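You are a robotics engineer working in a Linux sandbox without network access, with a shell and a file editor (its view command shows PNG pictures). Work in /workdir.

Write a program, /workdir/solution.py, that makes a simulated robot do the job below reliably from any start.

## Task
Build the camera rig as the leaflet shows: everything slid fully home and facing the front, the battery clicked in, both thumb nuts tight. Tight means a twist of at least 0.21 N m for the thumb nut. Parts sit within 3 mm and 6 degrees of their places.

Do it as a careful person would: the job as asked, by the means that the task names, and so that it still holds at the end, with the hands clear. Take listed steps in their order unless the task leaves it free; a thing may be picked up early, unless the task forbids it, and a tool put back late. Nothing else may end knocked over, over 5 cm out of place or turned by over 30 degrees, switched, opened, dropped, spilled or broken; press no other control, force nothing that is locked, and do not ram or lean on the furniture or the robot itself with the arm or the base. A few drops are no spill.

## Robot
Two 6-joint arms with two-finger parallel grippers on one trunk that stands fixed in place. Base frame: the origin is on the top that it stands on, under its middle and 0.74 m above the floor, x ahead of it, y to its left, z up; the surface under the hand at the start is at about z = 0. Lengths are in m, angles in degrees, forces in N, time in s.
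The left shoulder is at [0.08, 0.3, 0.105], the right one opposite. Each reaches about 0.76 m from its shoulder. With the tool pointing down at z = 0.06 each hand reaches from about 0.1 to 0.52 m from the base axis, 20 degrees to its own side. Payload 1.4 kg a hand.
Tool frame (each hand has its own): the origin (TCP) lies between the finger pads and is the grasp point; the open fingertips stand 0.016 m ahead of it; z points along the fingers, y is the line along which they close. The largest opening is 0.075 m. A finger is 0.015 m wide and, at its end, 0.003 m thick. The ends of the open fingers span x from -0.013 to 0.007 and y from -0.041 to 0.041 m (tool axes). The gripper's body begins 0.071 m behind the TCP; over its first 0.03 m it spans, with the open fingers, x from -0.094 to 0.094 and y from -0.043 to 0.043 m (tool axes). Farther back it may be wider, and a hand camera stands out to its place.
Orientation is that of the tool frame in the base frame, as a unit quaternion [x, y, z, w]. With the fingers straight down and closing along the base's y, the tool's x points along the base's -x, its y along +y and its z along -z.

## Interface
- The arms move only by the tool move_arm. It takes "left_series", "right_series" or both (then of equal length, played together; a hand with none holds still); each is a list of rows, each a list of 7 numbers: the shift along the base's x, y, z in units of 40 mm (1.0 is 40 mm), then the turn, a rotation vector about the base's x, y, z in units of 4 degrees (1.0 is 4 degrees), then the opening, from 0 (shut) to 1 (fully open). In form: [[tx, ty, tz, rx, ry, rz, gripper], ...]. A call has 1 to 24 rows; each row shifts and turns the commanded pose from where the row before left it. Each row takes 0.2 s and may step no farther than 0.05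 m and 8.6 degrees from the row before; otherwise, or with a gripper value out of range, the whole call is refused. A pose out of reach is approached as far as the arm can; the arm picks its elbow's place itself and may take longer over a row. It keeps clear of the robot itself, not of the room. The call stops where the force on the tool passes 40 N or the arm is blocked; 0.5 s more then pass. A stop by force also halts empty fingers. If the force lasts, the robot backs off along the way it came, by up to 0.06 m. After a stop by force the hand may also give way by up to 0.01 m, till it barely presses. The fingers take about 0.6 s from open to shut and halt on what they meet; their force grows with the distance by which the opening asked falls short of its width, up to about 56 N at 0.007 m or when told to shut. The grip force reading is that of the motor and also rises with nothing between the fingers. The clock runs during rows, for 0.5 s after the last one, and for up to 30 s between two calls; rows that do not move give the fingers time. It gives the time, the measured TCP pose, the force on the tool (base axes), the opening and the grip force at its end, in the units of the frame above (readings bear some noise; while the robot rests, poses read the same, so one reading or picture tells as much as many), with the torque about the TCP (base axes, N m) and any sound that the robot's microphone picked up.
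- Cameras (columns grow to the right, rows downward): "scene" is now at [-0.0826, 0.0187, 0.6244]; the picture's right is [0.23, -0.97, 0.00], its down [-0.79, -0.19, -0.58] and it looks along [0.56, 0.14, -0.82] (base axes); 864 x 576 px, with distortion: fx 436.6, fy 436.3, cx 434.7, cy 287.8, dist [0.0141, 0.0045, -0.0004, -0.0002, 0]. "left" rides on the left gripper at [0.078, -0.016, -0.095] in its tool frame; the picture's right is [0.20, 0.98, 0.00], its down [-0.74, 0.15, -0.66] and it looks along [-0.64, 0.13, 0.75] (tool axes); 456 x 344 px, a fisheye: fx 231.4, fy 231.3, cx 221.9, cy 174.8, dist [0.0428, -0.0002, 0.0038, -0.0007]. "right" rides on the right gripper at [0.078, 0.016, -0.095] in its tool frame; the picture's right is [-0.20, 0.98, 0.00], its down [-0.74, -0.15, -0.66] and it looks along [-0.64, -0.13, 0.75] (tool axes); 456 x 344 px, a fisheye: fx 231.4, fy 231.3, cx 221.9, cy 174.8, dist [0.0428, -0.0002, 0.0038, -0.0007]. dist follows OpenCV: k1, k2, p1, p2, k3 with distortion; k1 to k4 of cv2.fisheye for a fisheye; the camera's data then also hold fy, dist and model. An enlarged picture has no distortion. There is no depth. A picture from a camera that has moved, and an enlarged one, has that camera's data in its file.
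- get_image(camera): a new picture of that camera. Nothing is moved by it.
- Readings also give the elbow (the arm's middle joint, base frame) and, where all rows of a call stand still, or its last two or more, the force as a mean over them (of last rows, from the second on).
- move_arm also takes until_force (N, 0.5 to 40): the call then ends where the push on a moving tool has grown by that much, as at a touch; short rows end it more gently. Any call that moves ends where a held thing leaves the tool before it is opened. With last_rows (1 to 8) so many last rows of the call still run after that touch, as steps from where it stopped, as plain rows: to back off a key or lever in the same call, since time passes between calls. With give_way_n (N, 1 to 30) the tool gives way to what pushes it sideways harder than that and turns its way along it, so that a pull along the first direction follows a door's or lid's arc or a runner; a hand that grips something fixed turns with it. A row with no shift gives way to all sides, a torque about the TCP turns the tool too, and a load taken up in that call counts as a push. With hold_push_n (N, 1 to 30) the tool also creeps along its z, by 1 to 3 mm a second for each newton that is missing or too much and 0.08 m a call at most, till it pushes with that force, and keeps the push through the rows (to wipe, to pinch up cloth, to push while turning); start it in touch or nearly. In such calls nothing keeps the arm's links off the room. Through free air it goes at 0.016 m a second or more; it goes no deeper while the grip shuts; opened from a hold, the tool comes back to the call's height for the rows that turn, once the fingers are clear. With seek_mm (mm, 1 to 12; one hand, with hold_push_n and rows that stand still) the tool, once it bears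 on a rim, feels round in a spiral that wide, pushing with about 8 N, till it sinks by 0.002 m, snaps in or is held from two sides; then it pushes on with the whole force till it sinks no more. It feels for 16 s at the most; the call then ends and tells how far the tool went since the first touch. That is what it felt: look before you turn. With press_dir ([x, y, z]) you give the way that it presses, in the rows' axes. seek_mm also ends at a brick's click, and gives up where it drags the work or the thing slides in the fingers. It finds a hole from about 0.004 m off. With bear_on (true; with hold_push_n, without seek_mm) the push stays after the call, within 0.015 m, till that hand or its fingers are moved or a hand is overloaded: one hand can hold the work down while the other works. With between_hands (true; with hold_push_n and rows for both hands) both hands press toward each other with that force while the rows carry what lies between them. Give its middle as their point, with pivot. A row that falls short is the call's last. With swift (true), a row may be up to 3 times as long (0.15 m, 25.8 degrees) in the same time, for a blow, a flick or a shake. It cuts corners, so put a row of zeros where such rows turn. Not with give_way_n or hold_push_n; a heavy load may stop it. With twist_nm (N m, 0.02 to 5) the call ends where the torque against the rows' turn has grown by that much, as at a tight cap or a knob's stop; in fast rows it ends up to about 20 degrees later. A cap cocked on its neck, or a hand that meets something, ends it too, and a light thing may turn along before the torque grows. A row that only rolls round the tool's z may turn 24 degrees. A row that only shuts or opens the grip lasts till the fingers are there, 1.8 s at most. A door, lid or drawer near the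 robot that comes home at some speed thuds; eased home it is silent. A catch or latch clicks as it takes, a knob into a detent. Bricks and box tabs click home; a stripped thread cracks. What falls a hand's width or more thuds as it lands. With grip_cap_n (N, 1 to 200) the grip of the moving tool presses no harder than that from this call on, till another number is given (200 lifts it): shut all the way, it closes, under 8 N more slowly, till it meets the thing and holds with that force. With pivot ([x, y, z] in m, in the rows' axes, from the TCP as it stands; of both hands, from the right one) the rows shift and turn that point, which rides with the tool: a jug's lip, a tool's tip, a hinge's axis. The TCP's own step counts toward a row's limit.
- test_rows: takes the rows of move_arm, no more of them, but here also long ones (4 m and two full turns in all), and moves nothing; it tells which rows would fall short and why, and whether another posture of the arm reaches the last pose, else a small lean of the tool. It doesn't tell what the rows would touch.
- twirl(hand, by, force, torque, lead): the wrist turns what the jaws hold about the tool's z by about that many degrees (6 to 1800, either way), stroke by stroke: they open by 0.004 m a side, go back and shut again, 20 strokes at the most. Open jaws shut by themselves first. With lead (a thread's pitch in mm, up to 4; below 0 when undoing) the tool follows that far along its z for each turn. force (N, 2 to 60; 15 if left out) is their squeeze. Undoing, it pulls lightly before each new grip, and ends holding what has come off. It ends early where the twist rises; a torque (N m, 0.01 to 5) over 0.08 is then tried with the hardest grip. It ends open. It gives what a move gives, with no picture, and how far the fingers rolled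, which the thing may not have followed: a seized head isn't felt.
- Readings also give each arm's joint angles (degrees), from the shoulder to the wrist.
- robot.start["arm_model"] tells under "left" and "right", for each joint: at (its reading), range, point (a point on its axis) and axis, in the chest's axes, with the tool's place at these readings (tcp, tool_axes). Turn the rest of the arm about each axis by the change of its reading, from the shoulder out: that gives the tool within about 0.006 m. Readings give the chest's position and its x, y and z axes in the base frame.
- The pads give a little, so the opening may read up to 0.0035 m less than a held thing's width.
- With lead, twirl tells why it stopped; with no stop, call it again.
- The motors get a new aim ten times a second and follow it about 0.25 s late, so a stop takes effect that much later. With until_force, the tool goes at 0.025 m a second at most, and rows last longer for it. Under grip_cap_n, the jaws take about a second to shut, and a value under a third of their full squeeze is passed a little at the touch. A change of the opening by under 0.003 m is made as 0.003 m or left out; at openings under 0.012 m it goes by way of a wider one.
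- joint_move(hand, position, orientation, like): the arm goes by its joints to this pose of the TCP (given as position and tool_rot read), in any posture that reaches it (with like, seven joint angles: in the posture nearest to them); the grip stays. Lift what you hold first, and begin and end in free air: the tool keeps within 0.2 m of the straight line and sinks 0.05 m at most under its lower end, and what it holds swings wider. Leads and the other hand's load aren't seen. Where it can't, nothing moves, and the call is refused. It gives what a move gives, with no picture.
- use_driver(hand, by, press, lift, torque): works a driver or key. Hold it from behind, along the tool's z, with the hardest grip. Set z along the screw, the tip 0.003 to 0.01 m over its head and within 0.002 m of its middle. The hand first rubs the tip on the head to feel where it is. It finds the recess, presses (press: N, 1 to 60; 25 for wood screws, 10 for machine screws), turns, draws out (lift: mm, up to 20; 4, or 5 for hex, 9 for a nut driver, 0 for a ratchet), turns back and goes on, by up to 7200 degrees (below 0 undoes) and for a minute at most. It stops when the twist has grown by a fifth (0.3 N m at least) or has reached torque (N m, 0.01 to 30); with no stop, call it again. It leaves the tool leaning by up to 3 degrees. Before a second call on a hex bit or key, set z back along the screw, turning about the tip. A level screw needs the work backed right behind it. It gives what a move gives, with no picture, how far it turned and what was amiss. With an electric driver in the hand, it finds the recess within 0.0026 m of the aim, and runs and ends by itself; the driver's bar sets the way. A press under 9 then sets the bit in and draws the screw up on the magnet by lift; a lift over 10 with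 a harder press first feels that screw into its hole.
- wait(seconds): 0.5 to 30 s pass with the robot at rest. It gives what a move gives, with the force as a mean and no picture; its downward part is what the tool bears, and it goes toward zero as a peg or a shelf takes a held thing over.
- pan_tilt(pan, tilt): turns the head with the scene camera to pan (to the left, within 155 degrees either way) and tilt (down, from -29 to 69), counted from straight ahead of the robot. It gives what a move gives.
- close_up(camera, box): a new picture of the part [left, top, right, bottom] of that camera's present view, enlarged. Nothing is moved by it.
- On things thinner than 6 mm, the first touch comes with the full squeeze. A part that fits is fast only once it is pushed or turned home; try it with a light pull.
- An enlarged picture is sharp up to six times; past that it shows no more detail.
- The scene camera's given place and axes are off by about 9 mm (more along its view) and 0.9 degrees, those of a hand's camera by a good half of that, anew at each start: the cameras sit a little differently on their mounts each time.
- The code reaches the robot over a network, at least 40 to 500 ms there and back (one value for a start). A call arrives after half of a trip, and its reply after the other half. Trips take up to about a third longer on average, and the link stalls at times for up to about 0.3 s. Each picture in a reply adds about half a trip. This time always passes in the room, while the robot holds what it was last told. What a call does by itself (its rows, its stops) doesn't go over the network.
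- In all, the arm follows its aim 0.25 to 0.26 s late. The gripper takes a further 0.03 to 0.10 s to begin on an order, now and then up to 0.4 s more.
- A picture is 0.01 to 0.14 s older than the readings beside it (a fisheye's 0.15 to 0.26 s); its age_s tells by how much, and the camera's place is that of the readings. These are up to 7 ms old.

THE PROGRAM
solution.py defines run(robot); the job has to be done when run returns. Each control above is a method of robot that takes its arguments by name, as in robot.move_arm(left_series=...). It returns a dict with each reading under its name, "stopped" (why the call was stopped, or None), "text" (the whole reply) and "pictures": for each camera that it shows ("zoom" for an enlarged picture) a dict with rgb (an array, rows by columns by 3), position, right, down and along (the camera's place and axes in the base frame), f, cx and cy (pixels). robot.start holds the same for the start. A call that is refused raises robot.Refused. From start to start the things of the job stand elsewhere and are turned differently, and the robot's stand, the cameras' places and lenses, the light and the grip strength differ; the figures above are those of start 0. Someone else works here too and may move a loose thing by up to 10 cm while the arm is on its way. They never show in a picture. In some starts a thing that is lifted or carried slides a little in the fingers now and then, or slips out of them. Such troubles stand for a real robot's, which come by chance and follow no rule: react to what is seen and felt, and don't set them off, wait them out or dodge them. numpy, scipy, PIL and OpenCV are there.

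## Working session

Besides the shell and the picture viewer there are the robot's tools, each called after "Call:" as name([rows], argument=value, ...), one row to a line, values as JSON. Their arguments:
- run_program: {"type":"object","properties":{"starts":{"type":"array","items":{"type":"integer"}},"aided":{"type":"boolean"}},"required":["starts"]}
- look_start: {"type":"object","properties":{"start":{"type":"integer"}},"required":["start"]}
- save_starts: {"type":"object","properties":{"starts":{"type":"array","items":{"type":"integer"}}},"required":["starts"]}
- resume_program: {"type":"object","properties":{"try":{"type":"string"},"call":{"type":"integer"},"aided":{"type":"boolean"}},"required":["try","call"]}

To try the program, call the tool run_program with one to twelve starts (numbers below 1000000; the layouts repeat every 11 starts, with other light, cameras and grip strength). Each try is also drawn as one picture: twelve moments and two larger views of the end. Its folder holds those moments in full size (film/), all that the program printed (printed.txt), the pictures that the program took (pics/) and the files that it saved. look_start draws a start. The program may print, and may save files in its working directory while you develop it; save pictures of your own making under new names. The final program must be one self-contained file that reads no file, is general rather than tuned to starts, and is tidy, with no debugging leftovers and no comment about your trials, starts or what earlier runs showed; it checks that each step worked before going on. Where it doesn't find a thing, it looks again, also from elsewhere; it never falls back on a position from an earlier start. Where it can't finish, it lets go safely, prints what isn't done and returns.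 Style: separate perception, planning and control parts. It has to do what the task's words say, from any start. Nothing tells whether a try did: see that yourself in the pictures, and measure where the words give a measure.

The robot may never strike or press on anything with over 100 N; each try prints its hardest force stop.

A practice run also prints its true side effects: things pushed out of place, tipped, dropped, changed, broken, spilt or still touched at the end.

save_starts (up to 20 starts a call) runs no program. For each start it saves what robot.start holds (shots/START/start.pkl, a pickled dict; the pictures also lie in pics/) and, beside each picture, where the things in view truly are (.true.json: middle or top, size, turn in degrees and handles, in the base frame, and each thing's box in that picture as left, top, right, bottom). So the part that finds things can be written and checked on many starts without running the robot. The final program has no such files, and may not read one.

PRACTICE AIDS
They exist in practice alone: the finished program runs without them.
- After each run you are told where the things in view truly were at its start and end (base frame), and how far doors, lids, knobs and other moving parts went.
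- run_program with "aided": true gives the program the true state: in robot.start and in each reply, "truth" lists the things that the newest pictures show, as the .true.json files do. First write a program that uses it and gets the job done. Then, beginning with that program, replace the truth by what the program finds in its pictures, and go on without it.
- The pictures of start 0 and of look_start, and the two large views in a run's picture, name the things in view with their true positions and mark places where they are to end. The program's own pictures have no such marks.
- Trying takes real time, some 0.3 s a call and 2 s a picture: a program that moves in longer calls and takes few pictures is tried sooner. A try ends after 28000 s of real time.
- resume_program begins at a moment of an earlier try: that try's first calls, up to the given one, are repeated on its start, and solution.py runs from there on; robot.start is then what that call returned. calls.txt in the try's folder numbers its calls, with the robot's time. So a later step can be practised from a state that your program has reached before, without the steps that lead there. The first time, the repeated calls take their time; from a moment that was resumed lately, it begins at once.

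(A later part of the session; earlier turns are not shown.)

```bash
cd /workdir; cat src/j_skills.py
```

```text
# =====================================================================================
# Control: taking, passing and putting down
# =====================================================================================

class Handler:
    """Takes things, passes them from hand to hand and puts them down."""

    cradle_depth = 1.4 * MM

    def __init__(self, world, drivers, scout):
        self.world, self.drivers, self.scout = world, drivers, scout

    def opening_for(self, body, hold):
        """The widest useful opening that the things round a grasp allow."""
        world, arm = self.world, hold.arm
        q = arm.posture_for(body.pose() @ hold.tool())[0][None]
        openings = [min(hold.grasp.width() + room * MM, WIDEST) for room in (24, 18, 12)]
        gaps = [Space(arm, world.obstacles(arm, [body]), world.wall, opening).clearance(q, 6 * MM)[0] for opening in openings]
        return next(opening for opening, gap in zip(openings, gaps) if gap > gaps[-1] - MM)

    def reach(self, body, hold, opening, tolerance=1.5 * MM):
        """Brings the open fingers round a thing, steering by the hand's camera."""
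        arm, driver = hold.arm, self.drivers[hold.arm]

        def aim(back):
            return body.pose() @ hold.tool() @ shift(z=-back)

        driver.opening = opening
        driver.travel(driver.first_free([aim(back) for back in (0.05, 0.04, 0.03)]))
        for back in (0.02, 0.0):
            body.loosen(spread_of([0.5, 0.5, 0.1], [0.1, 0.1, 0.5]), body.level_axes())
            if not self.world.look_at(arm.camera, body).good:
                self.world.lose(body)
                raise Trouble(f"the {body.kind} is not where it was")
            driver.glide(aim(back), 6 * MM)
        for _ in range(2):
            if pose_gap(arm.tool.pose(), aim(0))[0] > tolerance:
                driver.glide(aim(0))
        if pose_gap(arm.tool.pose(), aim(0))[0] > 7 * MM:
            raise Trouble(f"the fingers do not get to the {body.kind}")

    def seize(self, body, hold, gently=False):
        """Shuts the fingers on a thing, or just so far that they cradle it."""
        if gently:
            self.drivers[hold.arm].close_to(hold.grasp.width() - self.cradle_depth)
        else:
            self.drivers[hold.arm].shut(HANDLINGS[body.kind].squeeze)
        if not hold.grasp.fills(hold.arm.width):
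            raise Trouble(f"the fingers have missed the {body.kind}")

    def is_held(self, arm):
        """Whether the load is still in the fingers; those that only cradle it are shut to feel that."""
        if self.drivers[arm].opening > 0:
            with contextlib.suppress(Trouble):
                self.drivers[arm].shut(HANDLINGS[arm.load.kind].squeeze)
        return arm.load.grasp.fills(arm.width)

    def take(self, body, hold):
        """The thing now rides in the fingers, which have centred it."""
        arm, grasp = hold.arm, hold.grasp
        body.relabel(hold.symmetry)
        body.attach(arm.tool)
        arm.load, body.grasp, body.pressed_to = body, grasp, arm.width
        body.loosen(spread_of([0.7, 3, 0.7], np.array([3, 2, 3]) * (1 + 3 * grasp.skewed)), grasp.pads())
        body.expect(arm.tool, inv(grasp.tool), spread_of([50, 0.3, 50], np.array([1, 50, 1]) * (1 + 20 * grasp.skewed)), grasp.pads())

    def check_load(self, arm):
        """Looks how the load lies in the fingers."""
        body = arm.load
        if not (self.world.look_at(arm.camera, body).good or self.world.look_at(self.world.scene, body).good):
            raise Trouble(f"the {body.kind} does not lie in the fingers as it should")

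    def pick(self, body, hold, gently):
        """Lifts a thing off the table, and tells whether it has come along; a cradle that was too loose is tightened."""
        arm, driver = hold.arm, self.drivers.use(hold.arm)
        self.reach(body, hold, self.opening_for(body, hold))
        lying, lift = body.pose(), lift_of(arm, body.kind, body.pose())
        self.seize(body, hold, gently)
        self.take(body, hold)
        driver.withdraw(lift)
        if gently and not (self.world.look_at(arm.camera, body).good and body.pose()[2, 3] > lying[2, 3] + lift[2] / 2):
            self.cradle_depth += 0.4 * MM
            driver.withdraw(-0.7 * lift)
            self.open_hand(arm, None, 0.02)
            body.place(None, lying, spread_of(2, 2))
            self.back_off(arm)
            return False
        self.check_load(arm)
        return True

    def open_hand(self, arm, parent, room=12 * MM):
        """Opens the fingers; the load stays on a parent from now on."""
        body, opening = arm.load, arm.load.grasp.width() + room
        body.attach(parent)
        arm.load = body.grasp = None
        self.drivers[arm].open(opening)

    def back_off(self, arm):
        self.drivers[arm].withdraw(-0.035 * arm.tool.pose()[:3, 2])

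    def put(self, arm, goal):
        driver, body = self.drivers[arm], arm.load
        driver.travel(driver.posture(arm.tool_for(pose(lift_of(arm, body.kind, goal)) @ goal)))
        self.check_load(arm)
        self.world.look_at(self.world.scene, body)
        driver.glide(arm.tool_for(shift(z=5 * MM) @ goal))
        driver.glide(arm.tool_for(shift(z=-2 * MM) @ goal), 2.5 * MM, free=False)
        driver.press([arm.q], -1.5 * Z, apply(body.local, body.model.centre))
        driver.relax()
        self.open_hand(arm, None)
        body.loosen(spread_of(2, 3), body.level_axes())
        body.expect(None, goal, spread_of([50, 50, 0.2], [0.2, 0.2, 50]), body.level_axes())
        self.back_off(arm)
        if not self.world.look_at(arm.camera, body).good:
            body.astray = body.tumbled = True
            raise Trouble(f"the {body.kind} does not stand as it was put down")

    def set_down(self, arm):
        """Puts the load on a free spot, or the filter back in its holder."""
        self.drivers.use(arm)
        goal = plan_set_down(self.world, arm)
        if goal is None:
            raise Trouble(f"there is no place to put the {arm.load.kind} down")
        self.put(arm, goal)

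    def give_up_lost(self, arm):
        """Opens fingers that have lost their load, which may lie in any way below them."""
        body = arm.load
        self.open_hand(arm, None)
        body.local = shift(z=-apply(body.pose(), body.model.corners)[:, 2].min()) @ body.local
        body.astray, body.tumbled, body.joint = True, True, None

    def get_clear(self, arm):
        """Opens an empty hand and draws it back from whatever it is close to."""
        driver = self.drivers[arm]
        if driver.opening == 0:
            driver.relax()
            driver.open(arm.width + 0.016)
        if driver.space().clearance(arm.q[None])[0] < 0.015:
            self.back_off(arm)

    def hand_over(self, giver, goal, taker):
        body, driver = giver.load, self.drivers[giver]
        driver.travel(driver.posture(giver.tool_for(goal)))
        self.check_load(giver)
        self.world.look_at(self.world.scene, body)
        self.reach(body, taker, min(taker.grasp.width() + PASSING_ROOM, WIDEST), MM)
        self.seize(body, taker, taker.grasp.pinch.soft)
        self.open_hand(giver, None, PASSING_ROOM)
        self.take(body, taker)
        self.back_off(giver)
        driver.park()
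        self.check_load(taker.arm)

    def fetch(self, body, joint, host):
        """Gets a thing into a hand that can fit it; its axes are then those that it will have in its seat."""
        for _ in range(10):
            if body.astray:
                raise Trouble(f"the {body.kind} is not where it was")
            leg = plan_leg(self.world, body, joint, host)
            if leg is None:
                raise Trouble(f"no grasp takes the {body.kind} to its seat")
            if not self.scout.overlook(leg.body, leg.pick):
                self.scout.find_missing(4)
                continue
            if not self.pick(leg.body, leg.pick, leg.pick.grasp.pinch.soft and leg.seat_symmetry is not None):
                continue
            if leg.taker is not None:
                self.hand_over(leg.pick.arm, leg.goal, leg.taker)
            elif leg.goal is not None:
                self.put(leg.pick.arm, leg.goal)
            if leg.seat_symmetry is not None:
                body.relabel(inv(leg.seat_symmetry))
                return (leg.taker or leg.pick).arm
        raise Trouble(f"the {body.kind} does not come into a fitting grasp")


# =====================================================================================
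# Control: fitting a thing to its host
# =====================================================================================

class Fitting:
    """One step of the leaflet: a thing is brought to its host and slid straight home."""

    DITHERS = [(0, 0), (0, 0), *[(radius * math.cos(2.4 * i), radius * math.sin(2.4 * i))
                                 for i, radius in enumerate(np.linspace(0.7, 2.0, 12) * MM)]]
    HOVER, AIM, TOUCH, DRAG = 2.5 * MM, 0.45 * MM, 6 * MM, 0.5

    def __init__(self, handler, joint, body, host):
        self.handler, self.world, self.joint, self.body, self.host = handler, handler.world, joint, body, host
        self.tips, self.travel, self.stop = np.array(joint.tips) * MM, joint.travel * MM, joint.last_stretch * MM
        self.onward = -Z if joint.shoe else joint.way
        self.arm = self.driver = None

    def misfit(self):
        """How far the thing is short of its seat, how far beside its way, and by how much it is turned."""
        handling, centre, T = HANDLINGS[self.body.kind], self.body.model.centre, self.body.pose_in(self.host)
        error = inv(self.joint.at(0)) @ T @ self.joint.symmetry_toward(T)
        offset, turned = apply(error, centre) - centre, rotvec(error[:3, :3])
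        return (-offset @ self.joint.way, np.linalg.norm(np.cross(offset, self.joint.way)),
                np.linalg.norm(turned - handling.round * (turned @ handling.round)))

    def short(self):
        return self.misfit()[0]

    def engaged(self):
        short, beside, turned = self.misfit()
        return -8 * MM < short < self.travel - 3 * MM and beside < (4.5 if self.joint.shoe else 7) * MM and turned < 12 * DEG

    def seated(self, tolerance):
        short, beside, turned = self.misfit()
        return -4 * MM < short < tolerance and beside < 3 * MM and turned < 6 * DEG

    def aim(self, T):
        """The tool's pose that gives the thing a pose on its host."""
        return self.arm.tool_for(self.host.pose() @ T)

    def work_with(self, arm):
        self.arm, self.driver = arm, self.handler.drivers.use(arm)

    def study(self, radius):
        """Looks at the thing's tips and at its host, with the hand's camera and from the head."""
        bodies = self.world.family(self.host) + [self.body]
        for tip in self.tips if np.ptp(self.tips) > 0.1 else [self.tips.mean(0)]:
            for camera in (self.arm.camera, self.world.scene):
                self.world.look(camera, bodies, apply(self.body.pose(), tip), radius)

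    def sight(self, cameras):
        """Looks how the thing sits on its host, and tells whether it has been seen there."""
        body = self.body
        body.loosen(spread_of(0.8 + 1.5 * np.abs(self.joint.way), 1.5), pose(body.model.centre))
        return any([self.world.look(camera, self.world.family(body), body.centre(), body.model.radius + 0.03)[body].good
                    for camera in cameras])

    def inspect(self, arm):
        if not self.sight([arm.camera, self.world.scene]):
            self.body.astray = self.body.tumbled = True
            raise Trouble(f"the {self.joint.name} is not to be seen in its place")

    def has_shifted(self):
        """Whether a thing that had been fitted has left its seat; in doubt, a hand takes a closer look."""
        if self.sight([self.world.scene]) and self.seated(2 * MM):
            return False
        arm = self.handler.scout.look_at(self.body, self.world.arms, 0.25, 0.04, [self.world.scene.pose()[:3, 3]])
        if arm is not None:
            self.inspect(arm)
        return not self.seated(2 * MM)

    def check_room(self):
        """Makes sure that the hand can follow the thing all the way, as that lies in the fingers now."""
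        q, room = self.arm.posture_for(np.array([self.aim(self.joint.entry(6 * MM)), self.aim(self.joint.at(self.stop))]))
        space = Space(self.arm, self.world.obstacles(self.arm), self.world.wall, self.arm.width)
        if room.min() < -3 * DEG or space.clearance(q).min() < -5 * MM:
            raise Trouble(f"the {self.body.kind} has moved too far in the fingers")

    def approach(self):
        self.check_room()
        self.driver.travel(self.driver.first_free([self.aim(self.joint.entry(gap)) for gap in (0.022, 0.016, 0.01)]))
        self.handler.check_load(self.arm)
        self.world.look(self.arm.camera, self.world.family(self.host) + [self.body])
        self.study(0.06)
        self.check_room()
        self.driver.glide(self.aim(self.joint.entry(self.HOVER + 3.5 * MM)), 5 * MM)
        self.study(0.04)

    def push(self, postures, force, down=1.0):
        """Moves on while pushing along the way; a foot is held down in its shoe, and a host is held home in its own."""
        effort = force * self.joint.way - self.joint.shoe * down * Z
        if self.joint.way[2] and self.host.joint is not None and self.host.joint.shoe:
            effort = effort + (0.4 + 0.2 * force) * Y
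        self.driver.press(postures, self.host.pose()[:3, :3] @ effort, apply(self.body.local, self.tips.mean(0)))

    def slide_to(self, short, down=1.0):
        self.push(self.driver.line(self.aim(self.joint.at(short)), 3.5 * MM), self.DRAG + 0.4 * down * self.joint.shoe, down)

    def wiggle(self, force, down=1.0):
        middle = pose(apply(self.body.local, self.tips.mean(0)))
        angle = min(2 * DEG, 1.5 * MM / (np.ptp(self.tips[:, 0]) / 2 + MM))
        tools = [self.arm.tool.pose() @ middle @ turn(axis, side * angle) @ inv(middle)
                 for axis in self.body.local[:3, :3].T for side in (1, 1, -1, -1, 0)]
        self.push(self.driver.postures_near(tools), force, down)

    def hover_for(self, dither):
        return pose(dither[0] * X + dither[1] * np.cross(self.onward, X) * (not self.joint.shoe)) @ self.joint.entry(self.HOVER)

    def misses(self, hover):
        return apply(self.body.pose_in(self.host), self.tips) - apply(hover, self.tips)

    def off_line(self, hover):
        return np.linalg.norm(np.cross(self.misses(hover), self.onward), axis=1).max()

    def line_up(self, hover):
        """Brings the tips just before the host, and tells how the posture changes with each metre onward."""
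        goal, inside = self.driver.posture(np.array([self.aim(hover), self.aim(pose(8 * MM * self.onward) @ hover)]))
        self.driver.home_in(goal, inside, lambda: self.off_line(hover), self.AIM)
        return (inside - goal) / (8 * MM)

    def move_in(self, hover, rate):
        """Moves the tips on into the host, or down before a shoe."""
        depth = self.HOVER + self.TOUCH - self.misses(hover).mean(0) @ self.onward
        self.driver.carry_on(np.outer(np.linspace(0, depth, max(6, int(depth / (1.7 * MM))))[1:], rate))

    def touch_mouth(self, dither):
        hover = self.hover_for(dither)
        self.move_in(hover, self.line_up(hover))

    def is_in(self, depth, look):
        """Whether the thing has gone in so far; a look may show that it is in farther than reckoned."""
        if self.short() > self.travel - depth and look:
            self.study(0.04)
            depth += MM
        return self.short() < self.travel - depth

    def goes_in(self, attempt):
        return self.is_in(3 * MM, attempt % 3 == 0)

    def enter(self):
        for attempt, dither in enumerate(self.DITHERS):
            self.touch_mouth(dither)
            if self.goes_in(attempt):
                return
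            self.draw_out(self.HOVER + 2.5 * MM)
            if attempt % 3 == 1:
                self.handler.check_load(self.arm)
                self.study(0.04)
        raise Trouble(f"the {self.joint.name} does not go in")

    def draw_out(self, gap):
        """Takes the thing back the way that it came."""
        for T in [self.joint.at(self.travel)] * self.joint.shoe + [self.joint.entry(gap)]:
            self.driver.glide(self.aim(T), 4 * MM, free=False)

    def advance(self):
        """Slides the thing on till it is home; where it sticks, it is rocked and pushed harder."""
        forces = list(self.joint.forces)
        while forces and self.short() > self.stop + MM:
            before = self.short()
            step = min(before - self.stop + 2 * MM, 0.025 if self.joint.way[2] else 0.012)
            self.slide_to(before - step)
            if before - self.short() < 0.35 * step and self.short() > self.stop + MM:
                self.wiggle(forces.pop(0))
        self.push([self.arm.q] * 2, self.joint.forces[0])
        self.driver.relax()

    def drive_home(self):
        body = self.body
        for _ in range(3):
            self.advance()
            body.loosen(0.2 * np.sqrt(np.diag(body.play())))
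            self.world.look(self.arm.camera, self.world.family(self.host) + [body], body.centre(), body.model.radius + 0.02)
            if self.short() < self.stop + 2 * MM:
                break
        if self.short() > self.stop + 5 * MM:
            raise Trouble(f"the {self.joint.name} sticks on its way")
        self.release()

    def release(self):
        self.handler.open_hand(self.arm, self.host)
        self.body.joint = self.joint
        self.handler.back_off(self.arm)
        self.inspect(self.arm)

    def regrasp(self):
        hold = plan_regrasp(self.world, self.body, self.joint, self.host)
        if hold is None:
            raise Trouble(f"no grasp reaches the {self.joint.name} where it sits")
        self.body.relabel(self.joint.symmetry_toward(self.body.pose_in(self.host)))
        self.work_with(hold.arm)
        self.handler.reach(self.body, hold, self.handler.opening_for(self.body, hold))
        self.handler.seize(self.body, hold)
        self.handler.take(self.body, hold)
        self.body.relabel(inv(hold.symmetry))

    def mend(self):
        """Takes hold of a thing that is on its host, and drives it home."""
        self.regrasp()
        self.drive_home()

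    def finish(self, tolerance):
        """Does what is to do once the thing has been slid on, and tells within what it should then be of its seat."""
        if self.seated(tolerance):
            return tolerance
        self.mend()
        return 3 * MM

    def break_off(self):
        """Leaves the thing on its host if it is well in, or else takes it back out."""
        short, beside, _ = self.misfit()
        held = self.handler.is_held(self.arm)
        if held:
            self.driver.relax()
        if self.engaged() and (short < 0.6 * self.travel or not held):
            self.release()
        elif short < self.travel + 0.01 and beside < 0.015 and held:
            self.draw_out(0.015)

    def may_keep_hold(self):
        """Whether the next attempt goes on with the same grasp. The filter would not stand if it were put down."""
        return self.body.setbacks % 2 == 1 or self.body.kind == "filter"

    def run(self, tolerance):
        """Does what is still to do of the step."""
        holder = next((arm for arm in self.world.arms if arm.load is self.body), None)
        if holder is not None or not self.engaged():
            self.work_with(holder or self.handler.fetch(self.body, self.joint, self.host))
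            self.approach()
            self.enter()
            self.drive_home()
        if not (self.engaged() and self.seated(self.finish(tolerance))):
            raise Trouble(f"the {self.joint.name} does not sit as it should")
        self.body.expect(self.host, self.joint.at(0) @ inv(self.joint.symmetry_toward(self.body.pose_in(self.host))),
                         spread_of(0.7, 1.5 + 90 * np.abs(HANDLINGS[self.body.kind].round)), pose(self.body.model.centre))


class Shoeing(Fitting):
    """A foot is set down before its shoe and slid in."""

    DITHERS, AIM, TOUCH = Fitting.DITHERS[:7], MM, 2 * MM

    def goes_in(self, attempt):
        down = min(1.5 + attempt, 6)
        self.slide_to(self.travel - 0.011, down)
        if self.short() > self.travel - 7 * MM:
            self.wiggle(self.joint.forces[0], down)
        return self.is_in(6 * MM, attempt % 3 == 0)


class Latching(Fitting):
    """The thing slides in as far as its latch and is then pressed home."""

    FORCES = (32, 38, 44, 52)

    def click(self):
        """Presses the thing into its latch with the shut fingers."""
        def top():
            return apply(self.body.pose(), self.body.model.high * Z)

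        def aim(height):
            return pose(top() + height * Z, rotation) @ pose(-FINGERTIP)

        plan = plan_press(self.world, self.body, top(), self.host.pose()[:3, :3] @ Y)
        if plan is None:
            raise Trouble(f"no finger reaches the {self.joint.name}")
        arm, rotation, way = plan
        self.work_with(arm)
        driver = self.driver
        driver.travel(driver.first_free([aim(0.02), aim(0.012)]))
        self.world.look(arm.camera, self.world.family(self.body), self.body.centre(), 0.05)
        driver.shut(20)
        driver.heard = ""
        for force in self.FORCES:
            driver.glide(aim(4 * MM), 5 * MM, force == self.FORCES[0])
            driver.glide(aim(-MM), 2 * MM, free=False)
            driver.bear_down(force * way, FINGERTIP)
            if "snap" in driver.heard or "click" in driver.heard:
                break
        driver.withdraw(0.03 * Z)
        driver.open(WIDEST)
        self.body.nudge(np.concatenate([-self.short() * Z / 2, np.zeros(3)]))
        self.body.loosen(spread_of([0, 0, 5], 0))
        self.inspect(arm)

    def finish(self, tolerance):
        if self.short() > self.stop + 4 * MM:
            self.mend()
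        if self.short() > tolerance:
            self.click()
        return tolerance


class Screwing(Fitting):
    """A nut is set on its rod and turned down."""

    PITCH, TIGHT = 1.25 * MM, 0.25

    def twist(self, axis):
        """The torque about an upright axis that the tool reads."""
        return (self.driver.moment + np.cross(self.arm.tool.pose()[:3, 3] - axis[:3, 3], self.driver.force))[2]

    def tighten(self):
        """Turns the nut down stroke by stroke, till two strokes running meet the torque."""
        def axis():
            return self.host.pose() @ self.joint.at(max(0.0, self.short()))

        def arc():
            return self.driver.posture(np.array([axis() @ turn(Z, angle) @ grasp.tool for angle in angles]))

        def stroke(down):
            postures = arc()
            self.driver.press([*postures[1:], postures[-1]], -down * Z, grasp.pinch.contact())
            return self.twist(axis())

        body, plan = self.body, plan_stroke(self.world, self.body, axis())
        if plan is None:
            raise Trouble(f"no hand can turn the {self.joint.name}")
        arm, grasp, angles = plan
        self.work_with(arm)
        middle = len(angles) // 2
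        hold = Hold(arm, grasp, inv(body.pose()) @ axis() @ turn(Z, angles[middle]))
        self.handler.reach(body, hold, STROKE_OPENING)
        self.driver.follow(arc()[middle::-1])
        idle, sinking, met = stroke(0.0), self.PITCH * np.ptp(angles) / (2 * math.pi), 0
        for count in range(int(2 * self.stop / sinking) + 4):
            self.driver.follow(arc()[-2::-1])
            if count % 3 == 0:
                body.loosen(spread_of([0.2, 0.2, 0.6], 0.3))
                self.world.look(arm.camera, [self.host, self.world.the("bar"), body], body.centre(), 0.04)
            self.handler.seize(body, hold)
            met = met + 1 if stroke(1.0) - idle > self.TIGHT else 0
            self.driver.relax()
            self.driver.open(STROKE_OPENING)
            body.nudge(np.concatenate([-np.clip(self.short(), 0, sinking) * Z, np.zeros(3)]))
            if met == 2:
                break
        self.driver.follow(arc()[:middle - 1:-1], free=False)
        self.handler.back_off(arm)
        self.inspect(arm)
        if met < 2:
            raise Trouble(f"the {self.joint.name} does not get tight")

    def finish(self, tolerance):
        if self.short() > self.stop + 4 * MM:
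            self.mend()
        self.tighten()
        return 3 * MM


class Sleeving(Fitting):
    """Foam is slipped over its host. A firm grip flattens its mouth, so it is only cradled till the host is inside."""

    HOVER, TOUCH, DRAG = 3.5 * MM, 12 * MM, 2.0

    def may_keep_hold(self):
        return False

    def enter(self):
        hover = self.hover_for(self.DITHERS[self.body.setbacks % 7])
        for _ in range(4):
            rate = self.line_up(hover)
            self.study(0.04)
            if self.off_line(hover) < 0.7 * MM:
                break
        try:
            self.move_in(hover, rate)
        except Trouble:
            if self.short() > self.travel + 2 * MM:
                raise
            self.push(self.driver.line(self.aim(self.joint.at(self.travel - self.TOUCH)), 2 * MM), 0.5)
        self.driver.shut(HANDLINGS[self.body.kind].squeeze)
        self.driver.relax()
        stays_round = self.arm.width > self.body.grasp.width() - 3.5 * MM
        if not (stays_round and self.sight([self.arm.camera, self.world.scene]) and self.short() < self.travel - 3 * MM):
            self.draw_out(0.015)
            self.handler.cradle_depth -= 0.2 * MM
            raise Trouble(f"the {self.joint.name} does not go on")

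    def sight(self, cameras):
        """Tries the foam at places all along its host, since its outline tells little of how far on it is."""
        def put(short):
            body.place(self.host, self.joint.at(short), spread_of(0.8 + 2.2 * np.abs(self.joint.way), 2))

        def evidence(short):
            put(short)
            return sum(Sighting(world, view, camera, body, body.pieces()).evidence for camera, view in views)

        world, body, parent, local = self.world, self.body, self.body.parent, self.body.local
        middle = apply(self.host.pose() @ self.joint.at(self.travel / 3), body.model.centre)
        views = [(camera, world.picture(camera, middle, body.model.radius + 0.035)) for camera in cameras]
        for (camera, view), host in itertools.product(views, world.family(self.host)):
            world.observe(view, camera, host)
        put(max(np.arange(0, self.travel, 6 * MM), key=evidence))
        if not any([world.observe(view, camera, body).good for camera, view in views]):
            body.place(parent, local, spread_of(3, 3))
            return False
        body.attach(parent)
        return True

    def askew(self):
        """How far the foam lies beside its place on the rig, as its host has play in its shoe."""
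        centre = self.body.model.centre
        return np.linalg.norm(np.cross(apply(inv(self.square_seat()) @ self.body.pose(), centre) - centre, self.joint.way))

    def square_seat(self):
        return self.host.parent.pose() @ self.host.joint.at(0) @ self.joint.at(0)

    def seated(self, tolerance):
        return super().seated(tolerance) and self.askew() < tolerance + 0.5 * MM

    def advance(self):
        """Slides the foam on till the hand is at its place or is held up."""
        for _ in range(6):
            before = self.short()
            self.slide_to(max(before - 7 * MM, -MM))
            if self.short() < 0 or before - self.short() < 2 * MM:
                break
        self.driver.relax()

    def drive_home(self):
        self.world.look(self.arm.camera, self.world.family(self.host), self.host.centre(), 0.06)
        for _ in range(2):
            self.advance()
            if self.sight([self.arm.camera, self.world.scene]) and self.short() < 0.6 * self.travel:
                return self.release()
            self.wiggle(self.joint.forces[0])
        raise Trouble(f"the {self.joint.name} sticks on its way")

    def mend(self):
        """Takes a firm hold, which the host inside now allows, slides the foam home and turns both to the front."""
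        self.regrasp()
        self.advance()
        seat = self.square_seat()
        goal, onward = self.driver.posture(self.arm.tool_for(np.array([seat @ pose(k * MM * self.joint.way) for k in (0, 1)])))
        self.driver.home_in(goal, onward, self.askew, 0.8 * MM, 3)
        self.driver.carry_on(np.outer([1, 2, 3], onward - goal))
        self.driver.relax()
        self.release()


FITTINGS = dict(camera=Shoeing, light=Shoeing, microphone=Shoeing, battery=Latching, nut=Screwing, windshield=Sleeving)
```

```bash
cd /workdir; cat src/h_grasps.py
```

```text
# =====================================================================================
# Planning: grasps, and the way from where a thing lies to where it belongs
# =====================================================================================

class Pinch(NamedTuple):
    """Two opposite spots of a thing (mm): their middle, their line and distance, and how far the tips pass them."""
    centre: tuple
    axis: np.ndarray
    width: float
    cost: float = 0.0
    over: float = 7.0
    soft: bool = False

    def contact(self):
        """The middle of the pinch in the tool's axes."""
        return np.array([1.75 - 0.45 * self.over, 0, 16 - self.over]) * MM

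    def opening(self):
        return min(WIDEST, (self.width + 24) * MM)

    def tool(self, angle, side, skew=np.eye(3)):
        y = side * self.axis
        z = rot(self.axis * angle * DEG) @ unit(np.cross(self.axis, Z if abs(self.axis[2]) < 0.9 else X))
        return pose(np.array(self.centre) * MM, skew @ np.column_stack([np.cross(y, z), y, z])) @ pose(-self.contact())


class Grasp(NamedTuple):
    """The tool's pose in a thing's axes. A skewed grasp does not meet the thing's faces squarely."""
    tool: np.ndarray
    pinch: Pinch
    cost: float
    skewed: bool = False

    def pads(self):
        return self.tool @ pose(self.pinch.contact())

    def width(self):
        return self.pinch.width * MM

    def fills(self, opening):
        """Whether fingers that are shut to this opening have the thing between them."""
        give = 0.55 * self.width() if self.pinch.soft else min(8 * MM, 0.7 * self.width())
        return self.width() - give < opening < self.width() + 5 * MM


HAND_VIEW = unit(np.array([-0.6, 0, 0.8]))


def spins(axis, centre, count):
    centre = pose(np.array(centre) * MM)
    return np.array([centre @ turn(axis, 2 * math.pi * i / count) @ inv(centre) for i in range(count)])


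def finger_points(opening, step=3 * MM):
    return np.vstack([finger.skin(step).reshape(-1, 3) + side * opening / 2 * Y for side, finger in zip(SIDES, FINGERS)])


class Handling:
    """How one kind of thing is taken: its mass, its squeeze, its symmetries, and how it may be put down."""

    def __init__(self, kind, mass, squeeze, pinches, symmetries=np.eye(4)[None], rests=(np.eye(3),)):
        self.kind, self.model, self.mass, self.squeeze = kind, MODELS[kind], mass, squeeze
        self.pinches, self.symmetries, self.rests = pinches, symmetries, rests
        self.round = unit(rotvec(symmetries[1, :3, :3])) if len(symmetries) > 2 else np.zeros(3)
        self._square = None

    def clears(self, T, points, gap):
        points = apply(T, points)
        points = points[self.model.box_distance(points) < gap * MM]
        return not len(points) or self.model.distance(points).min() > gap * MM

    def admits(self, pinch):
        """A test whether only the pads touch the thing in a grasp, and nothing does on the way in."""
        closed, opened = finger_points((pinch.width + 3) * MM), finger_points(pinch.opening())
        opened = np.vstack([opened - back * Z for back in (0, 0.012, 0.025)])
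        palms = np.vstack([palm.skin(14 * MM) for palm in PALMS.values()]).reshape(-1, 3)
        return lambda square, T: self.clears(square, closed, 0.7) and self.clears(T, opened, 2) and self.clears(T, palms, 6)

    def foreshortening(self, T):
        """The cost of the hand's camera seeing a round thing end on."""
        return 12 * max(0.0, abs(self.round @ T[:3, :3] @ HAND_VIEW) - 0.6)

    def square_grasps(self):
        if self._square is None:
            self._square = []
            for pinch in self.pinches:
                admits, step = self.admits(pinch), 5 if len(self.pinches) == 1 else 10
                tools = [pinch.tool(angle, side) for angle in range(0, 360, step) for side in SIDES]
                self._square += [Grasp(T, pinch, pinch.cost + pinch.soft * self.foreshortening(T)) for T in tools if admits(T, T)]
        return self._square

    def awkward_grasps(self, arms, T):
        """Skewed and in-between grasps that reach the thing at this pose."""
        found = []
        for pinch in self.pinches:
            admits, skews = self.admits(pinch), (0,) if self.round.any() else (0, -8, 8, -16, 16, -24, 24)
            choices = list(itertools.product(range(0, 360, 5), SIDES, skews))
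            tools = np.array([pinch.tool(angle, side, rot(T[2, :3] * skew * DEG)) for angle, side, skew in choices])
            room = np.max([arm.posture_for(T @ self.symmetries[:, None] @ tools, True)[1].max(0) for arm in arms], axis=0)
            found += [Grasp(tool, pinch, pinch.cost + abs(skew) / 12, abs(skew) > 10)
                      for tool, (angle, side, skew), fits in zip(tools, choices, room > 2.5 * DEG)
                      if fits and admits(pinch.tool(angle, side), tool)]
        return found


LYING = rot(90 * DEG * X)
HANDLINGS = {handling.kind: handling for handling in (
    Handling("camera", 0.23, 56, [Pinch((0, -15, 39.5), X, 44.2, over=5), Pinch((0, -32, 39.5), X, 40, 4.0, 4),
                                 *[Pinch((side * 38, 16, 60), Y, 40, 1.0, 5) for side in SIDES]]),
    Handling("battery", 0.03, 40, [Pinch((0, 0, 37.5), X, 34, over=3), Pinch((0, 0, 37), Y, 16, 0.5, 4),
                                   Pinch((0, 0, 21), X, 34, 0.3, 3)], spins(Z, (0, 0, 0), 2), (np.eye(3), LYING)),
    Handling("hood", 0.03, 40, [Pinch((0, 0, 25), X, 56), Pinch((0, 0, 38), X, 56, 0.4, 5), Pinch((0, 0, 12), X, 56, 0.4, 5),
                                Pinch((0, 0, 25), Z, 50, 0.2),
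                                *[Pinch((side * 26, 0, 38), Y, 30, 1.0, 4) for side in SIDES]], spins(Y, (0, 0, 25), 2)),
    Handling("grip", 0.05, 56, [Pinch((0, 0, 48), X, 29, 0, 9), Pinch((0, 0, 65), X, 29, 0.1, 9),
                                Pinch((0, 0, 89), X, 29, 0.5, 6)], spins(Z, (0, 0, 0), 24)),
    Handling("bar", 0.15, 56, [Pinch((0, 11, 7.5), Y, 32, over=1.5),
                               *[Pinch((side * 45, -16, 7.5), X, 31, 0.3, 1.5) for side in SIDES]]),
    Handling("nut", 0.03, 56, [Pinch((0, 0, 11), X, 28.4, over=4)], spins(Z, (0, 0, 0), 24)),
    Handling("light", 0.06, 56, [Pinch((0, 0, 45), X, 58, 0.2), Pinch((0, 0, 30), X, 58), Pinch((0, 4.3, 52), Y, 18.3, 1.0),
                                 *[Pinch((side * 25, 0, 48), Y, 27, 1.0, 3) for side in SIDES]]),
    Handling("microphone", 0.05, 56, [Pinch((0, 6.4, 34), X, 27, over=6), Pinch((0, -15, 34), X, 18.2, 0.4, 6),
                                      Pinch((0, 27, 34), X, 20.4, 0.6, 6), Pinch((0, -31, 34), X, 18.2, 0.8, 6)]),
    Handling("filter", 0.01, 30, [Pinch((0, 0, 54), X, 26, over=4), Pinch((0, 0, 53), Y, 4.2, 0.2, 3),
                                  *[Pinch((0, side * 0.9, 27), X, 50, 0.5, 1) for side in SIDES]],
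             spins(Z, (0, 0, 0), 2), ()),
    Handling("windshield", 0.005, 20, [Pinch((0, -2, 15.5), X, 31, over=10, soft=True)], spins(Y, (0, 0, 15.5), 24)))}


class Joint(NamedTuple):
    """Where a thing belongs on its host (mm), the way that it goes in, and how far from there it first meets it.

    Its tips have to find the host, it takes the forces (N), and the last stretch needs a latch pressed or a thread turned.
    """
    name: str
    kind: str
    host: str
    seat: tuple
    way: np.ndarray
    travel: float
    tips: tuple
    forces: tuple
    shoe: bool = False
    last_stretch: float = 0.0

    def at(self, short, above=0.0):
        """The thing's pose on its host when it is so far (m) short of its seat."""
        return pose(np.array(self.seat) * MM - short * self.way + above * Z)

    def entry(self, gap):
        travel = self.travel * MM
        return self.at(travel, gap) if self.shoe else self.at(travel + gap)

    def symmetry_toward(self, T):
        """The symmetry that turns a thing with this pose on its host the nearest to its seat."""
        symmetries = HANDLINGS[self.kind].symmetries
        return symmetries[np.trace(T @ symmetries, axis1=1, axis2=2).argmax()]


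FOOT = ((0, 0, 0),)
LIGHTLY, FIRMLY = (2.5, 3.5, 4), (3, 6, 9)
JOINTS = (
    Joint("camera", "camera", "stand", (0, -11, 40), Y, 46, ((0, 16, 0),), FIRMLY, shoe=True),
    Joint("battery", "battery", "camera", (27.8, 16, 42), -Z, 27.5, ((-12, 0, 0), (12, 0, 0)), FIRMLY, last_stretch=10),
    Joint("hood", "hood", "camera", (0, -37, 14.5), Y, 16.5, ((0, 14.5, 25),), FIRMLY),
    Joint("left grip", "grip", "stand", (-105, 5, 40), -Z, 124, FOOT, FIRMLY),
    Joint("right grip", "grip", "stand", (105, 5, 40), -Z, 124, FOOT, FIRMLY),
    Joint("top bar", "bar", "stand", (0, -6, 135), -Z, 29, ((-105, 11, 0), (105, 11, 0)), FIRMLY),
    Joint("left nut", "nut", "stand", (-105, 5, 147), -Z, 17, FOOT, LIGHTLY, last_stretch=7),
    Joint("right nut", "nut", "stand", (105, 5, 147), -Z, 17, FOOT, LIGHTLY, last_stretch=7),
    Joint("light", "light", "bar", (-45, 10.1, 12), Y, 25, ((0, 1.7, 0),), LIGHTLY, shoe=True),
    Joint("microphone", "microphone", "bar", (45, 6.0, 12), Y, 25, ((0, 5.8, 0),), LIGHTLY, shoe=True),
    Joint("filter", "filter", "light", (0, -7.2, 20.3), -Z, 39, ((-18, 0, 0), (18, 0, 0)), LIGHTLY),
    Joint("windshield", "windshield", "microphone", (0, -28, 18.5), Y, 40, ((0, 26, 15.5),), LIGHTLY))


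def rest(kind, rotation=None):
    """A thing's pose on the table at the origin, with its middle above that."""
    model, T = MODELS[kind], pose(rotation=rotation)
    corners = apply(T, model.corners)
    lowest = min([apply(T, block.corners)[:, 2].min() for block in model.blocks]
                 + [apply(T, [drum.start, drum.end])[:, 2].min() - drum.radius * np.linalg.norm(np.cross(T[2, :3], drum.axis))
                    for drum in model.drums])
    return shift(*(-(corners.min(0) + corners.max(0))[:2] / 2), -lowest) @ T


def lift_of(arm, kind, T):
    """The shift that takes a thing off the table: far out it also comes nearer, beside an arm's mount it leaves that."""
    for mount in MOUNTS:
        if mount.box_distance(apply(T, MODELS[kind].corners)).min() < 0.01:
            return 0.025 * Z + 0.03 * unit((T[:3, 3] - mount.centre) * [1, 1, 0])
    out = (T[:3, 3] - arm.kinematics.base) * [1, 1, 0]
    far = 0.0 if kind == "filter" else np.clip((np.linalg.norm(out) - 0.5) / 0.1, 0, 1)
    return (0.03 - 0.015 * far) * Z - 0.02 * far * unit(out)


def comfort(arm, tools):
    """The cost of a series of tool poses (first axis), by the room to the joints' ends and to a locked wrist."""
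    q, room = arm.posture_for(tools, rough=True)
    room, locked = room.min(0), np.maximum(0, np.abs(q[..., 4]).max(0) / (25 * DEG) - 2)
    return np.where(room > 2.5 * DEG, 2 * np.maximum(0, 1 - room / (14 * DEG)) ** 2 + locked ** 2, np.inf)


def crowding(gap):
    return 2 * max(0.0, 1 - gap / (10 * MM)) ** 2 if gap > 1.5 * MM else np.inf


class Sites:
    """The costs of some grasps of a thing, for one arm, at some places. Room is checked only on demand."""

    def __init__(self, transfer, arm, paths, way=None):
        """The thing passes the poses of a path and is let go or taken at the last; without a way it is on the table."""
        self.transfer, self.arm, self.paths = transfer, arm, paths
        self.obstacles = transfer.world.obstacles_when_parked(arm, transfer.ignored)
        variants = transfer.variants
        self.costs = np.full((len(paths),) + variants.shape[:2], np.inf, np.float32)
        self.checked = np.zeros(self.costs.shape, bool)
        outline = np.vstack([finger_points(0.04, 0.02), PALMS[arm.hand].corners])
        upright, above = None, None
        for i, path in enumerate(paths):
            if upright is None or not np.allclose(upright, path[-1, 2]):
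                upright, tools = path[-1, 2], path[-1] @ variants
                above = np.nonzero((tools[..., 2, :3] @ outline.T).min(-1) + tools[..., 2, 3] > 0)
            tools = path[[0, -1], None] @ variants[above]
            aside = np.arccos(np.clip(tools[-1, :, :3, 2] @ (-Z if way is None else way), -1, 1))
            self.costs[i][above] = comfort(arm, tools) + transfer.base[above[0]] + aside ** 2 * (0.6 if way is None else 1.0)
        if way is not None:
            self.costs[:, [grasp.skewed for grasp in transfer.grasps]] = np.inf
        self.best = self.costs.min(2)

    def check(self, place, grasp):
        """Makes the cost of the cheapest variant a true one; tells whether it already was."""
        index = place, grasp, self.costs[place, grasp].argmin()
        if self.checked[index]:
            return True
        width, tools = self.transfer.grasps[grasp].width(), self.paths[place] @ self.transfer.variants[index[1:]]
        backing = np.array([tools[-1] @ shift(z=-back) for back in (0, 0.015, 0.03)])
        gap = FAR
        for poses, opening in ((backing, min(width + 12 * MM, WIDEST)), (tools, width)):
            q, room = self.arm.posture_for(poses)
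            if gap < MM or room.min() < DEG:
                gap = 0.0
            else:
                gap = min(gap, Space(self.arm, self.obstacles, self.transfer.world.wall, opening).clearance(q, 12 * MM).min())
        self.costs[index] += crowding(gap)
        self.checked[index], self.best[place, grasp] = True, self.costs[place, grasp].min()
        return False

    def symmetry(self, place, grasp):
        return self.transfer.handling.symmetries[self.costs[place, grasp].argmin()]

    def hold(self, place, grasp):
        return Hold(self.arm, self.transfer.grasps[grasp], self.symmetry(place, grasp))

    def sound(self, count):
        """Up to so many grasps, spread over all costs, that truly fit at the first place."""
        found = np.flatnonzero(np.isfinite(self.best[0]))
        found = found[np.argsort(self.best[0, found])][::len(found) // (8 * count) + 1]
        for grasp in found:
            while np.isfinite(self.best[0, grasp]) and not self.check(0, grasp):
                pass
        return sorted(found[np.isfinite(self.best[0, found])], key=lambda grasp: self.best[0, grasp])[:count]


class Hold(NamedTuple):
    """An arm's grasp on one of a thing's symmetries."""
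    arm: Arm
    grasp: Grasp
    symmetry: np.ndarray

    def tool(self):
        return self.symmetry @ self.grasp.tool


class Leg(NamedTuple):
    """One carry. The thing is picked and brought to a goal, where the other hand may take it, or else to its seat."""
    body: Body
    cost: float
    pick: Hold
    goal: np.ndarray = None
    taker: Hold = None
    seat_symmetry: np.ndarray = None


class Transfer:
    """Finds the cheapest way to carry a thing: put down and taken anew up to twice, or passed from hand to hand."""

    REGRASP, PASS = 2.0, 4.0

    def __init__(self, world, body, grasps=None, awkward=False, ignored=(), shunned=None):
        self.world, self.body, self.handling, self.ignored = world, body, HANDLINGS[body.kind], [body, *ignored]
        self.grasps = grasps or self.handling.square_grasps()
        if awkward:
            self.grasps = self.grasps + self.handling.awkward_grasps(world.arms, body.pose())
        self.random = np.random.default_rng(world.setbacks)
        self.base = np.array([grasp.cost for grasp in self.grasps])
        self.base += min(body.setbacks, 3) * 0.4 * self.random.uniform(size=len(self.grasps))
        self.variants = self.handling.symmetries[None] @ np.array([grasp.tool for grasp in self.grasps])[:, None]
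        self.picks, self.stages, self.shunned = self.on_table([body.pose()]), [], shunned

    def on_table(self, poses):
        return [Sites(self, arm, np.array([[pose(lift_of(arm, self.body.kind, T)) @ T, T] for T in poses]))
                for arm in self.world.arms]

    def at_seat(self, joint, host):
        shorts = np.linspace(joint.travel, joint.last_stretch, 2 + int(joint.travel / 25)) * MM
        path = host.pose() @ np.array([joint.entry(0.01)] + [joint.at(short) for short in shorts])
        return [Sites(self, arm, path[None], host.pose()[:3, :3] @ joint.way) for arm in self.world.arms]

    def free_spots(self):
        """Some places among the things where there is room to put one down."""
        world = self.world
        known = ConvexHull(world.on_table).equations
        grid = np.array([(x, y, 0.02) for x in np.arange(-0.2, 0.7, 0.025) for y in np.arange(-0.8, 0.8, 0.025)])
        grid = grid[(grid[:, :2] @ known[:, :2].T + known[:, 2]).max(1) < 0.02]
        gaps = [other.model.box_distance(apply(inv(other.pose()), grid)) for other in world.bodies if other is not self.body]
        gaps.append(np.linalg.norm(grid, axis=1) - 0.06)
        if self.shunned is not None:
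            gaps.append(np.linalg.norm(grid - self.shunned, axis=1) - 0.15)
        gaps = np.min(gaps, axis=0) - self.body.model.radius
        reaches = np.array([np.linalg.norm(grid - arm.kinematics.base, axis=1) for arm in world.arms])
        spots = []
        for stretch in (*np.abs(reaches - 0.32), np.abs(reaches.max(0) - 0.3)):
            worth = np.where((gaps > 0.012) & (reaches.min(0) > 0.17), np.minimum(gaps, 0.07) - 0.4 * stretch, -np.inf)
            for _ in range(3):
                if np.isfinite(worth.max()):
                    spots.append(grid[worth.argmax()])
                    worth[np.linalg.norm(grid - spots[-1], axis=1) < 0.08] = -np.inf
        return np.unique(np.array(spots).reshape(-1, 3), axis=0)

    def add_stages(self):
        poses = []
        for rotation in self.handling.rests:
            T = rest(self.body.kind, rotation)
            yaws = range(0, 1 if abs(T[2, :3] @ self.handling.round) > 0.9 else 360, 15)
            poses += [flat_pose(x, y, yaw * DEG) @ T for x, y, _ in self.free_spots() for yaw in yaws]
        self.stages = self.on_table(poses) if poses else []

    def cheapest(self, ends, stops):
        """The cost and the sites of the best chain by the costs as they stand."""
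        onward, resting = [np.array([sites.best.min(0) for sites in ends])], []
        middle = np.array([sites.best for sites in self.stages]) if stops else None
        for _ in range(stops):
            resting.append(middle + onward[-1][:, None])
            onward.append((middle + resting[-1].min((0, 2))[:, None]).min(1) + self.REGRASP)
        totals = np.array([sites.best[0] for sites in self.picks]) + np.array(onward)
        count, arm, grasp = np.unravel_index(totals.argmin(), totals.shape)
        chain = [(self.picks[arm], 0, grasp)]
        for costs in resting[:count][::-1]:
            place = (middle[arm, :, grasp] + costs.min((0, 2))).argmin()
            chain.append((self.stages[arm], place, grasp))
            arm, grasp = np.unravel_index(costs[:, place].argmin(), costs[:, place].shape)
            chain.append((self.stages[arm], place, grasp))
        return totals.min(), chain + [(ends[arm], ends[arm].best[:, grasp].argmin(), grasp)]

    def search(self, ends, stops):
        for _ in range(1500):
            cost, chain = self.cheapest(ends, stops)
            if not np.isfinite(cost):
                break
            if all([sites.check(place, grasp) for sites, place, grasp in chain]):
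                (pick, _, grasp), (sites, place, _) = chain[:2]
                leg = Leg(self.body, cost, pick.hold(0, grasp))
                if sites in self.stages:
                    return leg._replace(goal=sites.paths[place, -1] @ sites.symmetry(place, grasp))
                return leg._replace(seat_symmetry=sites.symmetry(place, grasp))
        return None

    def least(self, ends):
        """The cost of the cheapest single site."""
        while True:
            sites = min(ends, key=lambda sites: sites.best.min())
            place, grasp = np.unravel_index(sites.best.argmin(), sites.best.shape)
            if not np.isfinite(sites.best[place, grasp]) or sites.check(place, grasp):
                return sites.best[place, grasp]

    def from_hand_to_hand(self, seats):
        options = []
        for pick, seat in zip(self.picks, seats[::-1]):
            symmetries = self.handling.symmetries[::len(self.handling.symmetries) // 8 + 1]
            options += [(pick.best[0, first] + seat.best[0, second] + self.PASS, pick.hold(0, first),
                         Hold(seat.arm, self.grasps[second], symmetry), seat.symmetry(0, second))
                        for first, second, symmetry in itertools.product(pick.sound(80), seat.sound(25), symmetries)]
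        for cost, giver, taker, seat_symmetry in sorted(options, key=lambda option: option[0]):
            goal = meeting_place(self.world, self.body, giver, taker, self.random) if hands_agree(giver, taker) else None
            if goal is not None:
                return Leg(self.body, cost, giver, goal, taker, seat_symmetry)
        return None

    def to_seat(self, joint, host):
        seats = self.at_seat(joint, host)
        leg, bound = self.search(seats, 0), self.least(self.picks) + self.least(seats)
        if np.isfinite(bound) and (leg is None or leg.cost > bound + self.REGRASP + 0.5):
            self.add_stages()
            leg = self.search(seats, 2 if self.stages else 0)
        if np.isfinite(bound) and leg is None:
            leg = self.from_hand_to_hand(seats)
        return leg

    def aside(self):
        self.add_stages()
        return self.search(self.stages, 0) if self.stages else None


PASSING_ROOM = 8 * MM


def hands_agree(giver, taker):
    """Whether one hand can come up to a thing and the other leave it without meeting."""
    between_tools = inv(giver.grasp.tool) @ taker.tool()
    if between_tools[2, 2] > 0.5:
        return False
    for holder, comer, T in ((giver, taker, between_tools), (taker, giver, inv(between_tools))):
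        opening = min(comer.grasp.width() + PASSING_ROOM, WIDEST)
        points = np.vstack([finger_points(opening, 5 * MM), PALMS[comer.arm.hand].skin(14 * MM).reshape(-1, 3)])
        for back, gap in ((0, 3.5 * MM), (0.025, 8 * MM), (0.05, 0.018)):
            for model, local in holder.arm.hand_pieces(holder.grasp.width()):
                if distance_field(model, local)(apply(T, points - back * Z), gap).min() < gap:
                    return False
    return True


def meeting_place(world, body, giver, taker, random):
    """A pose in free air at which both hands can hold a thing."""
    places = np.tile(np.eye(4), (5000, 1, 1))
    places[:, :3, :3] = Rotation.from_quat(random.normal(size=(len(places), 4))).as_matrix()
    places[:, :3, 3] = random.uniform((0.15, -0.2, 0.15), (0.45, 0.2, 0.4), (len(places), 3))
    backing = np.array([shift(z=-back) for back in (0, 0.05)])[:, None]
    tools = [places @ giver.grasp.tool @ backing, places @ taker.tool() @ backing]
    costs = comfort(giver.arm, tools[0]) + comfort(taker.arm, tools[1]) + places[:, 2, 3]
    for i in np.argsort(costs)[:min(25, (costs < 1.5).sum())]:
        postures = [hold.arm.posture_for(poses[:, i])[0] for hold, poses in zip((giver, taker), tools)]
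        gaps = []
        for hold, q, other, other_q in zip((giver, taker), postures, (taker, giver), postures[::-1]):
            model, local = other.arm.link_piece(other_q[0])
            obstacles = world.things([body]) + [(model, other.arm.true_tool(other_q[0]) @ local)]
            gaps.append(Space(hold.arm, obstacles, world.wall, WIDEST).clearance(q).min())
        if min(gaps) > 0.035:
            return places[i]
    return None


def plan_leg(world, body, joint, host):
    """The next carry toward fitting a thing; it may be that of another thing which is in the way."""
    tight = 3.0
    transfer = Transfer(world, body)
    if transfer.least(transfer.picks) > tight:
        transfer = Transfer(world, body, awkward=True)
    cost = transfer.least(transfer.picks)
    if cost > tight:
        others = [other for other in world.loose() if other is not body]
        for other in sorted(others, key=lambda other: np.linalg.norm(other.centre() - body.centre()))[:3]:
            freed = Transfer(world, body, awkward=True, ignored=[other])
            if freed.least(freed.picks) + 1 < cost:
                leg = Transfer(world, other, awkward=True, shunned=body.centre()).aside()
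                if leg is not None:
                    return leg
    return transfer.to_seat(joint, host)


def plan_regrasp(world, body, joint, host):
    """A hold on a thing that is on its host but not yet home."""
    transfer = Transfer(world, body)
    seats = transfer.at_seat(joint, host)
    if not np.isfinite(transfer.least(seats)):
        return None
    sites = min(seats, key=lambda sites: sites.best.min())
    return sites.hold(0, sites.best[0].argmin())


def plan_set_down(world, arm):
    """A pose on the table to which an arm can bring its load as it holds it now."""
    body = arm.load
    transfer = Transfer(world, body, [body.grasp._replace(tool=inv(body.local))])
    if body.kind == "filter":
        transfer.stages = transfer.on_table([world.the("holder").pose() @ IN_HOLDER])
    else:
        transfer.add_stages()
    sites = [sites for sites in transfer.stages if sites.arm is arm]
    if not sites or not np.isfinite(transfer.least(sites)):
        return None
    place = sites[0].best[:, 0].argmin()
    return sites[0].paths[place, -1] @ sites[0].symmetry(place, 0)


FINGERTIP = np.array([1.75, 0, 16]) * MM


def plan_press(world, body, point, onward):
    """An arm, the turn of its tool and a way near straight down, for the shut fingers to press on a point.

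    The arm is to yield the least, and the push is to lean a little onward, where the thing is backed.
    """
    turns = [rot(rot(Z * toward * DEG) @ Y * lean * DEG) @ rot(Z * roll * DEG) @ rot(math.pi * Y)
             for lean in np.arange(0, 50, 2.5) for toward in range(0, 360 if lean else 1, 15) for roll in range(0, 360, 15)]
    tools = np.array([pose(point, rotation) @ pose(-FINGERTIP) for rotation in turns])
    paths = np.array([shift(z=-0.012) @ tools, shift(z=0.012) @ tools])
    options = []
    for arm, slant in itertools.product(world.arms, (0.0, 0.06, 0.12)):
        q = arm.posture_for(tools)[0]
        way = 0.07 * onward + slant * unit((point - arm.kinematics.base) * [1, 1, 0]) - Z
        joints, axes, _ = arm.kinematics.chain(q + arm.links.bends(q))
        gives = 40 * np.cross(axes, point - joints) @ way / Kinematics.STIFFNESS
        gaps = np.linalg.norm((arm.kinematics.tool(q + gives) - arm.kinematics.tool(q))[:, :3, 3], axis=1)
        excess = np.maximum(0, np.maximum(q + gives - arm.kinematics.high, arm.kinematics.low - q - gives)).max(1)
        costs = 0.2 * comfort(arm, paths) + gaps / 0.03 + np.abs(gives[:, 3:]).sum(1) / (30 * DEG) + excess / (2 * DEG) + 15 * slant
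        space = Space(arm, world.obstacles_when_parked(arm, [body]), world.wall, 0.0)
        order = np.argsort(costs)[:np.isfinite(costs).sum()]
        free = (i for i in order if space.clearance(q[i:i + 1] + [0, DEG, 0, 0, 0, 0], 0.01)[0] > 5 * MM)
        options += [(costs[i], arm, tools[i, :3, :3], way) for i in itertools.islice(free, 1)]
    return min(options, key=lambda option: option[0])[1:] if options else None


STROKE_OPENING = 0.046


def plan_stroke(world, nut, axis):
    """An arm, a grasp, and the falling angles about an axis of the longest good stroke round a nut."""
    angles = -np.arange(0, 720, 6) * DEG
    turns = np.array([axis @ turn(Z, angle) for angle in angles[:60]])
    options = []
    for arm in world.arms:
        space = Space(arm, world.obstacles_when_parked(arm, [nut]), world.wall, STROKE_OPENING)
        for grasp in HANDLINGS["nut"].square_grasps():
            lean = math.acos(np.clip(-grasp.tool[2, 2], -1, 1)) / DEG
            if lean > 70 or grasp.tool[0, 1] < 0:
                continue
            q, room = arm.posture_for(np.array([turns, shift(z=-8 * MM) @ turns]) @ grasp.tool)
            fits = (room.min(0) > 6 * DEG) & (np.abs(q[0, :, 4]) < 65 * DEG)
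            if fits.any():
                fits[fits] = space.clearance(q[1, fits], 0.01) > 2 * MM
            runs, count = ndimage.label(np.tile(fits, 2))
            run = max((np.flatnonzero(runs == i + 1) for i in range(count)), key=len, default=[])
            run = run[max(0, len(run) - 26) // 2:][:26]
            if len(run) > 4:
                options.append((6 * len(run) - 1.5 * lean, arm, grasp, angles[run]))
    return max(options, key=lambda option: option[0])[1:] if options else None
```

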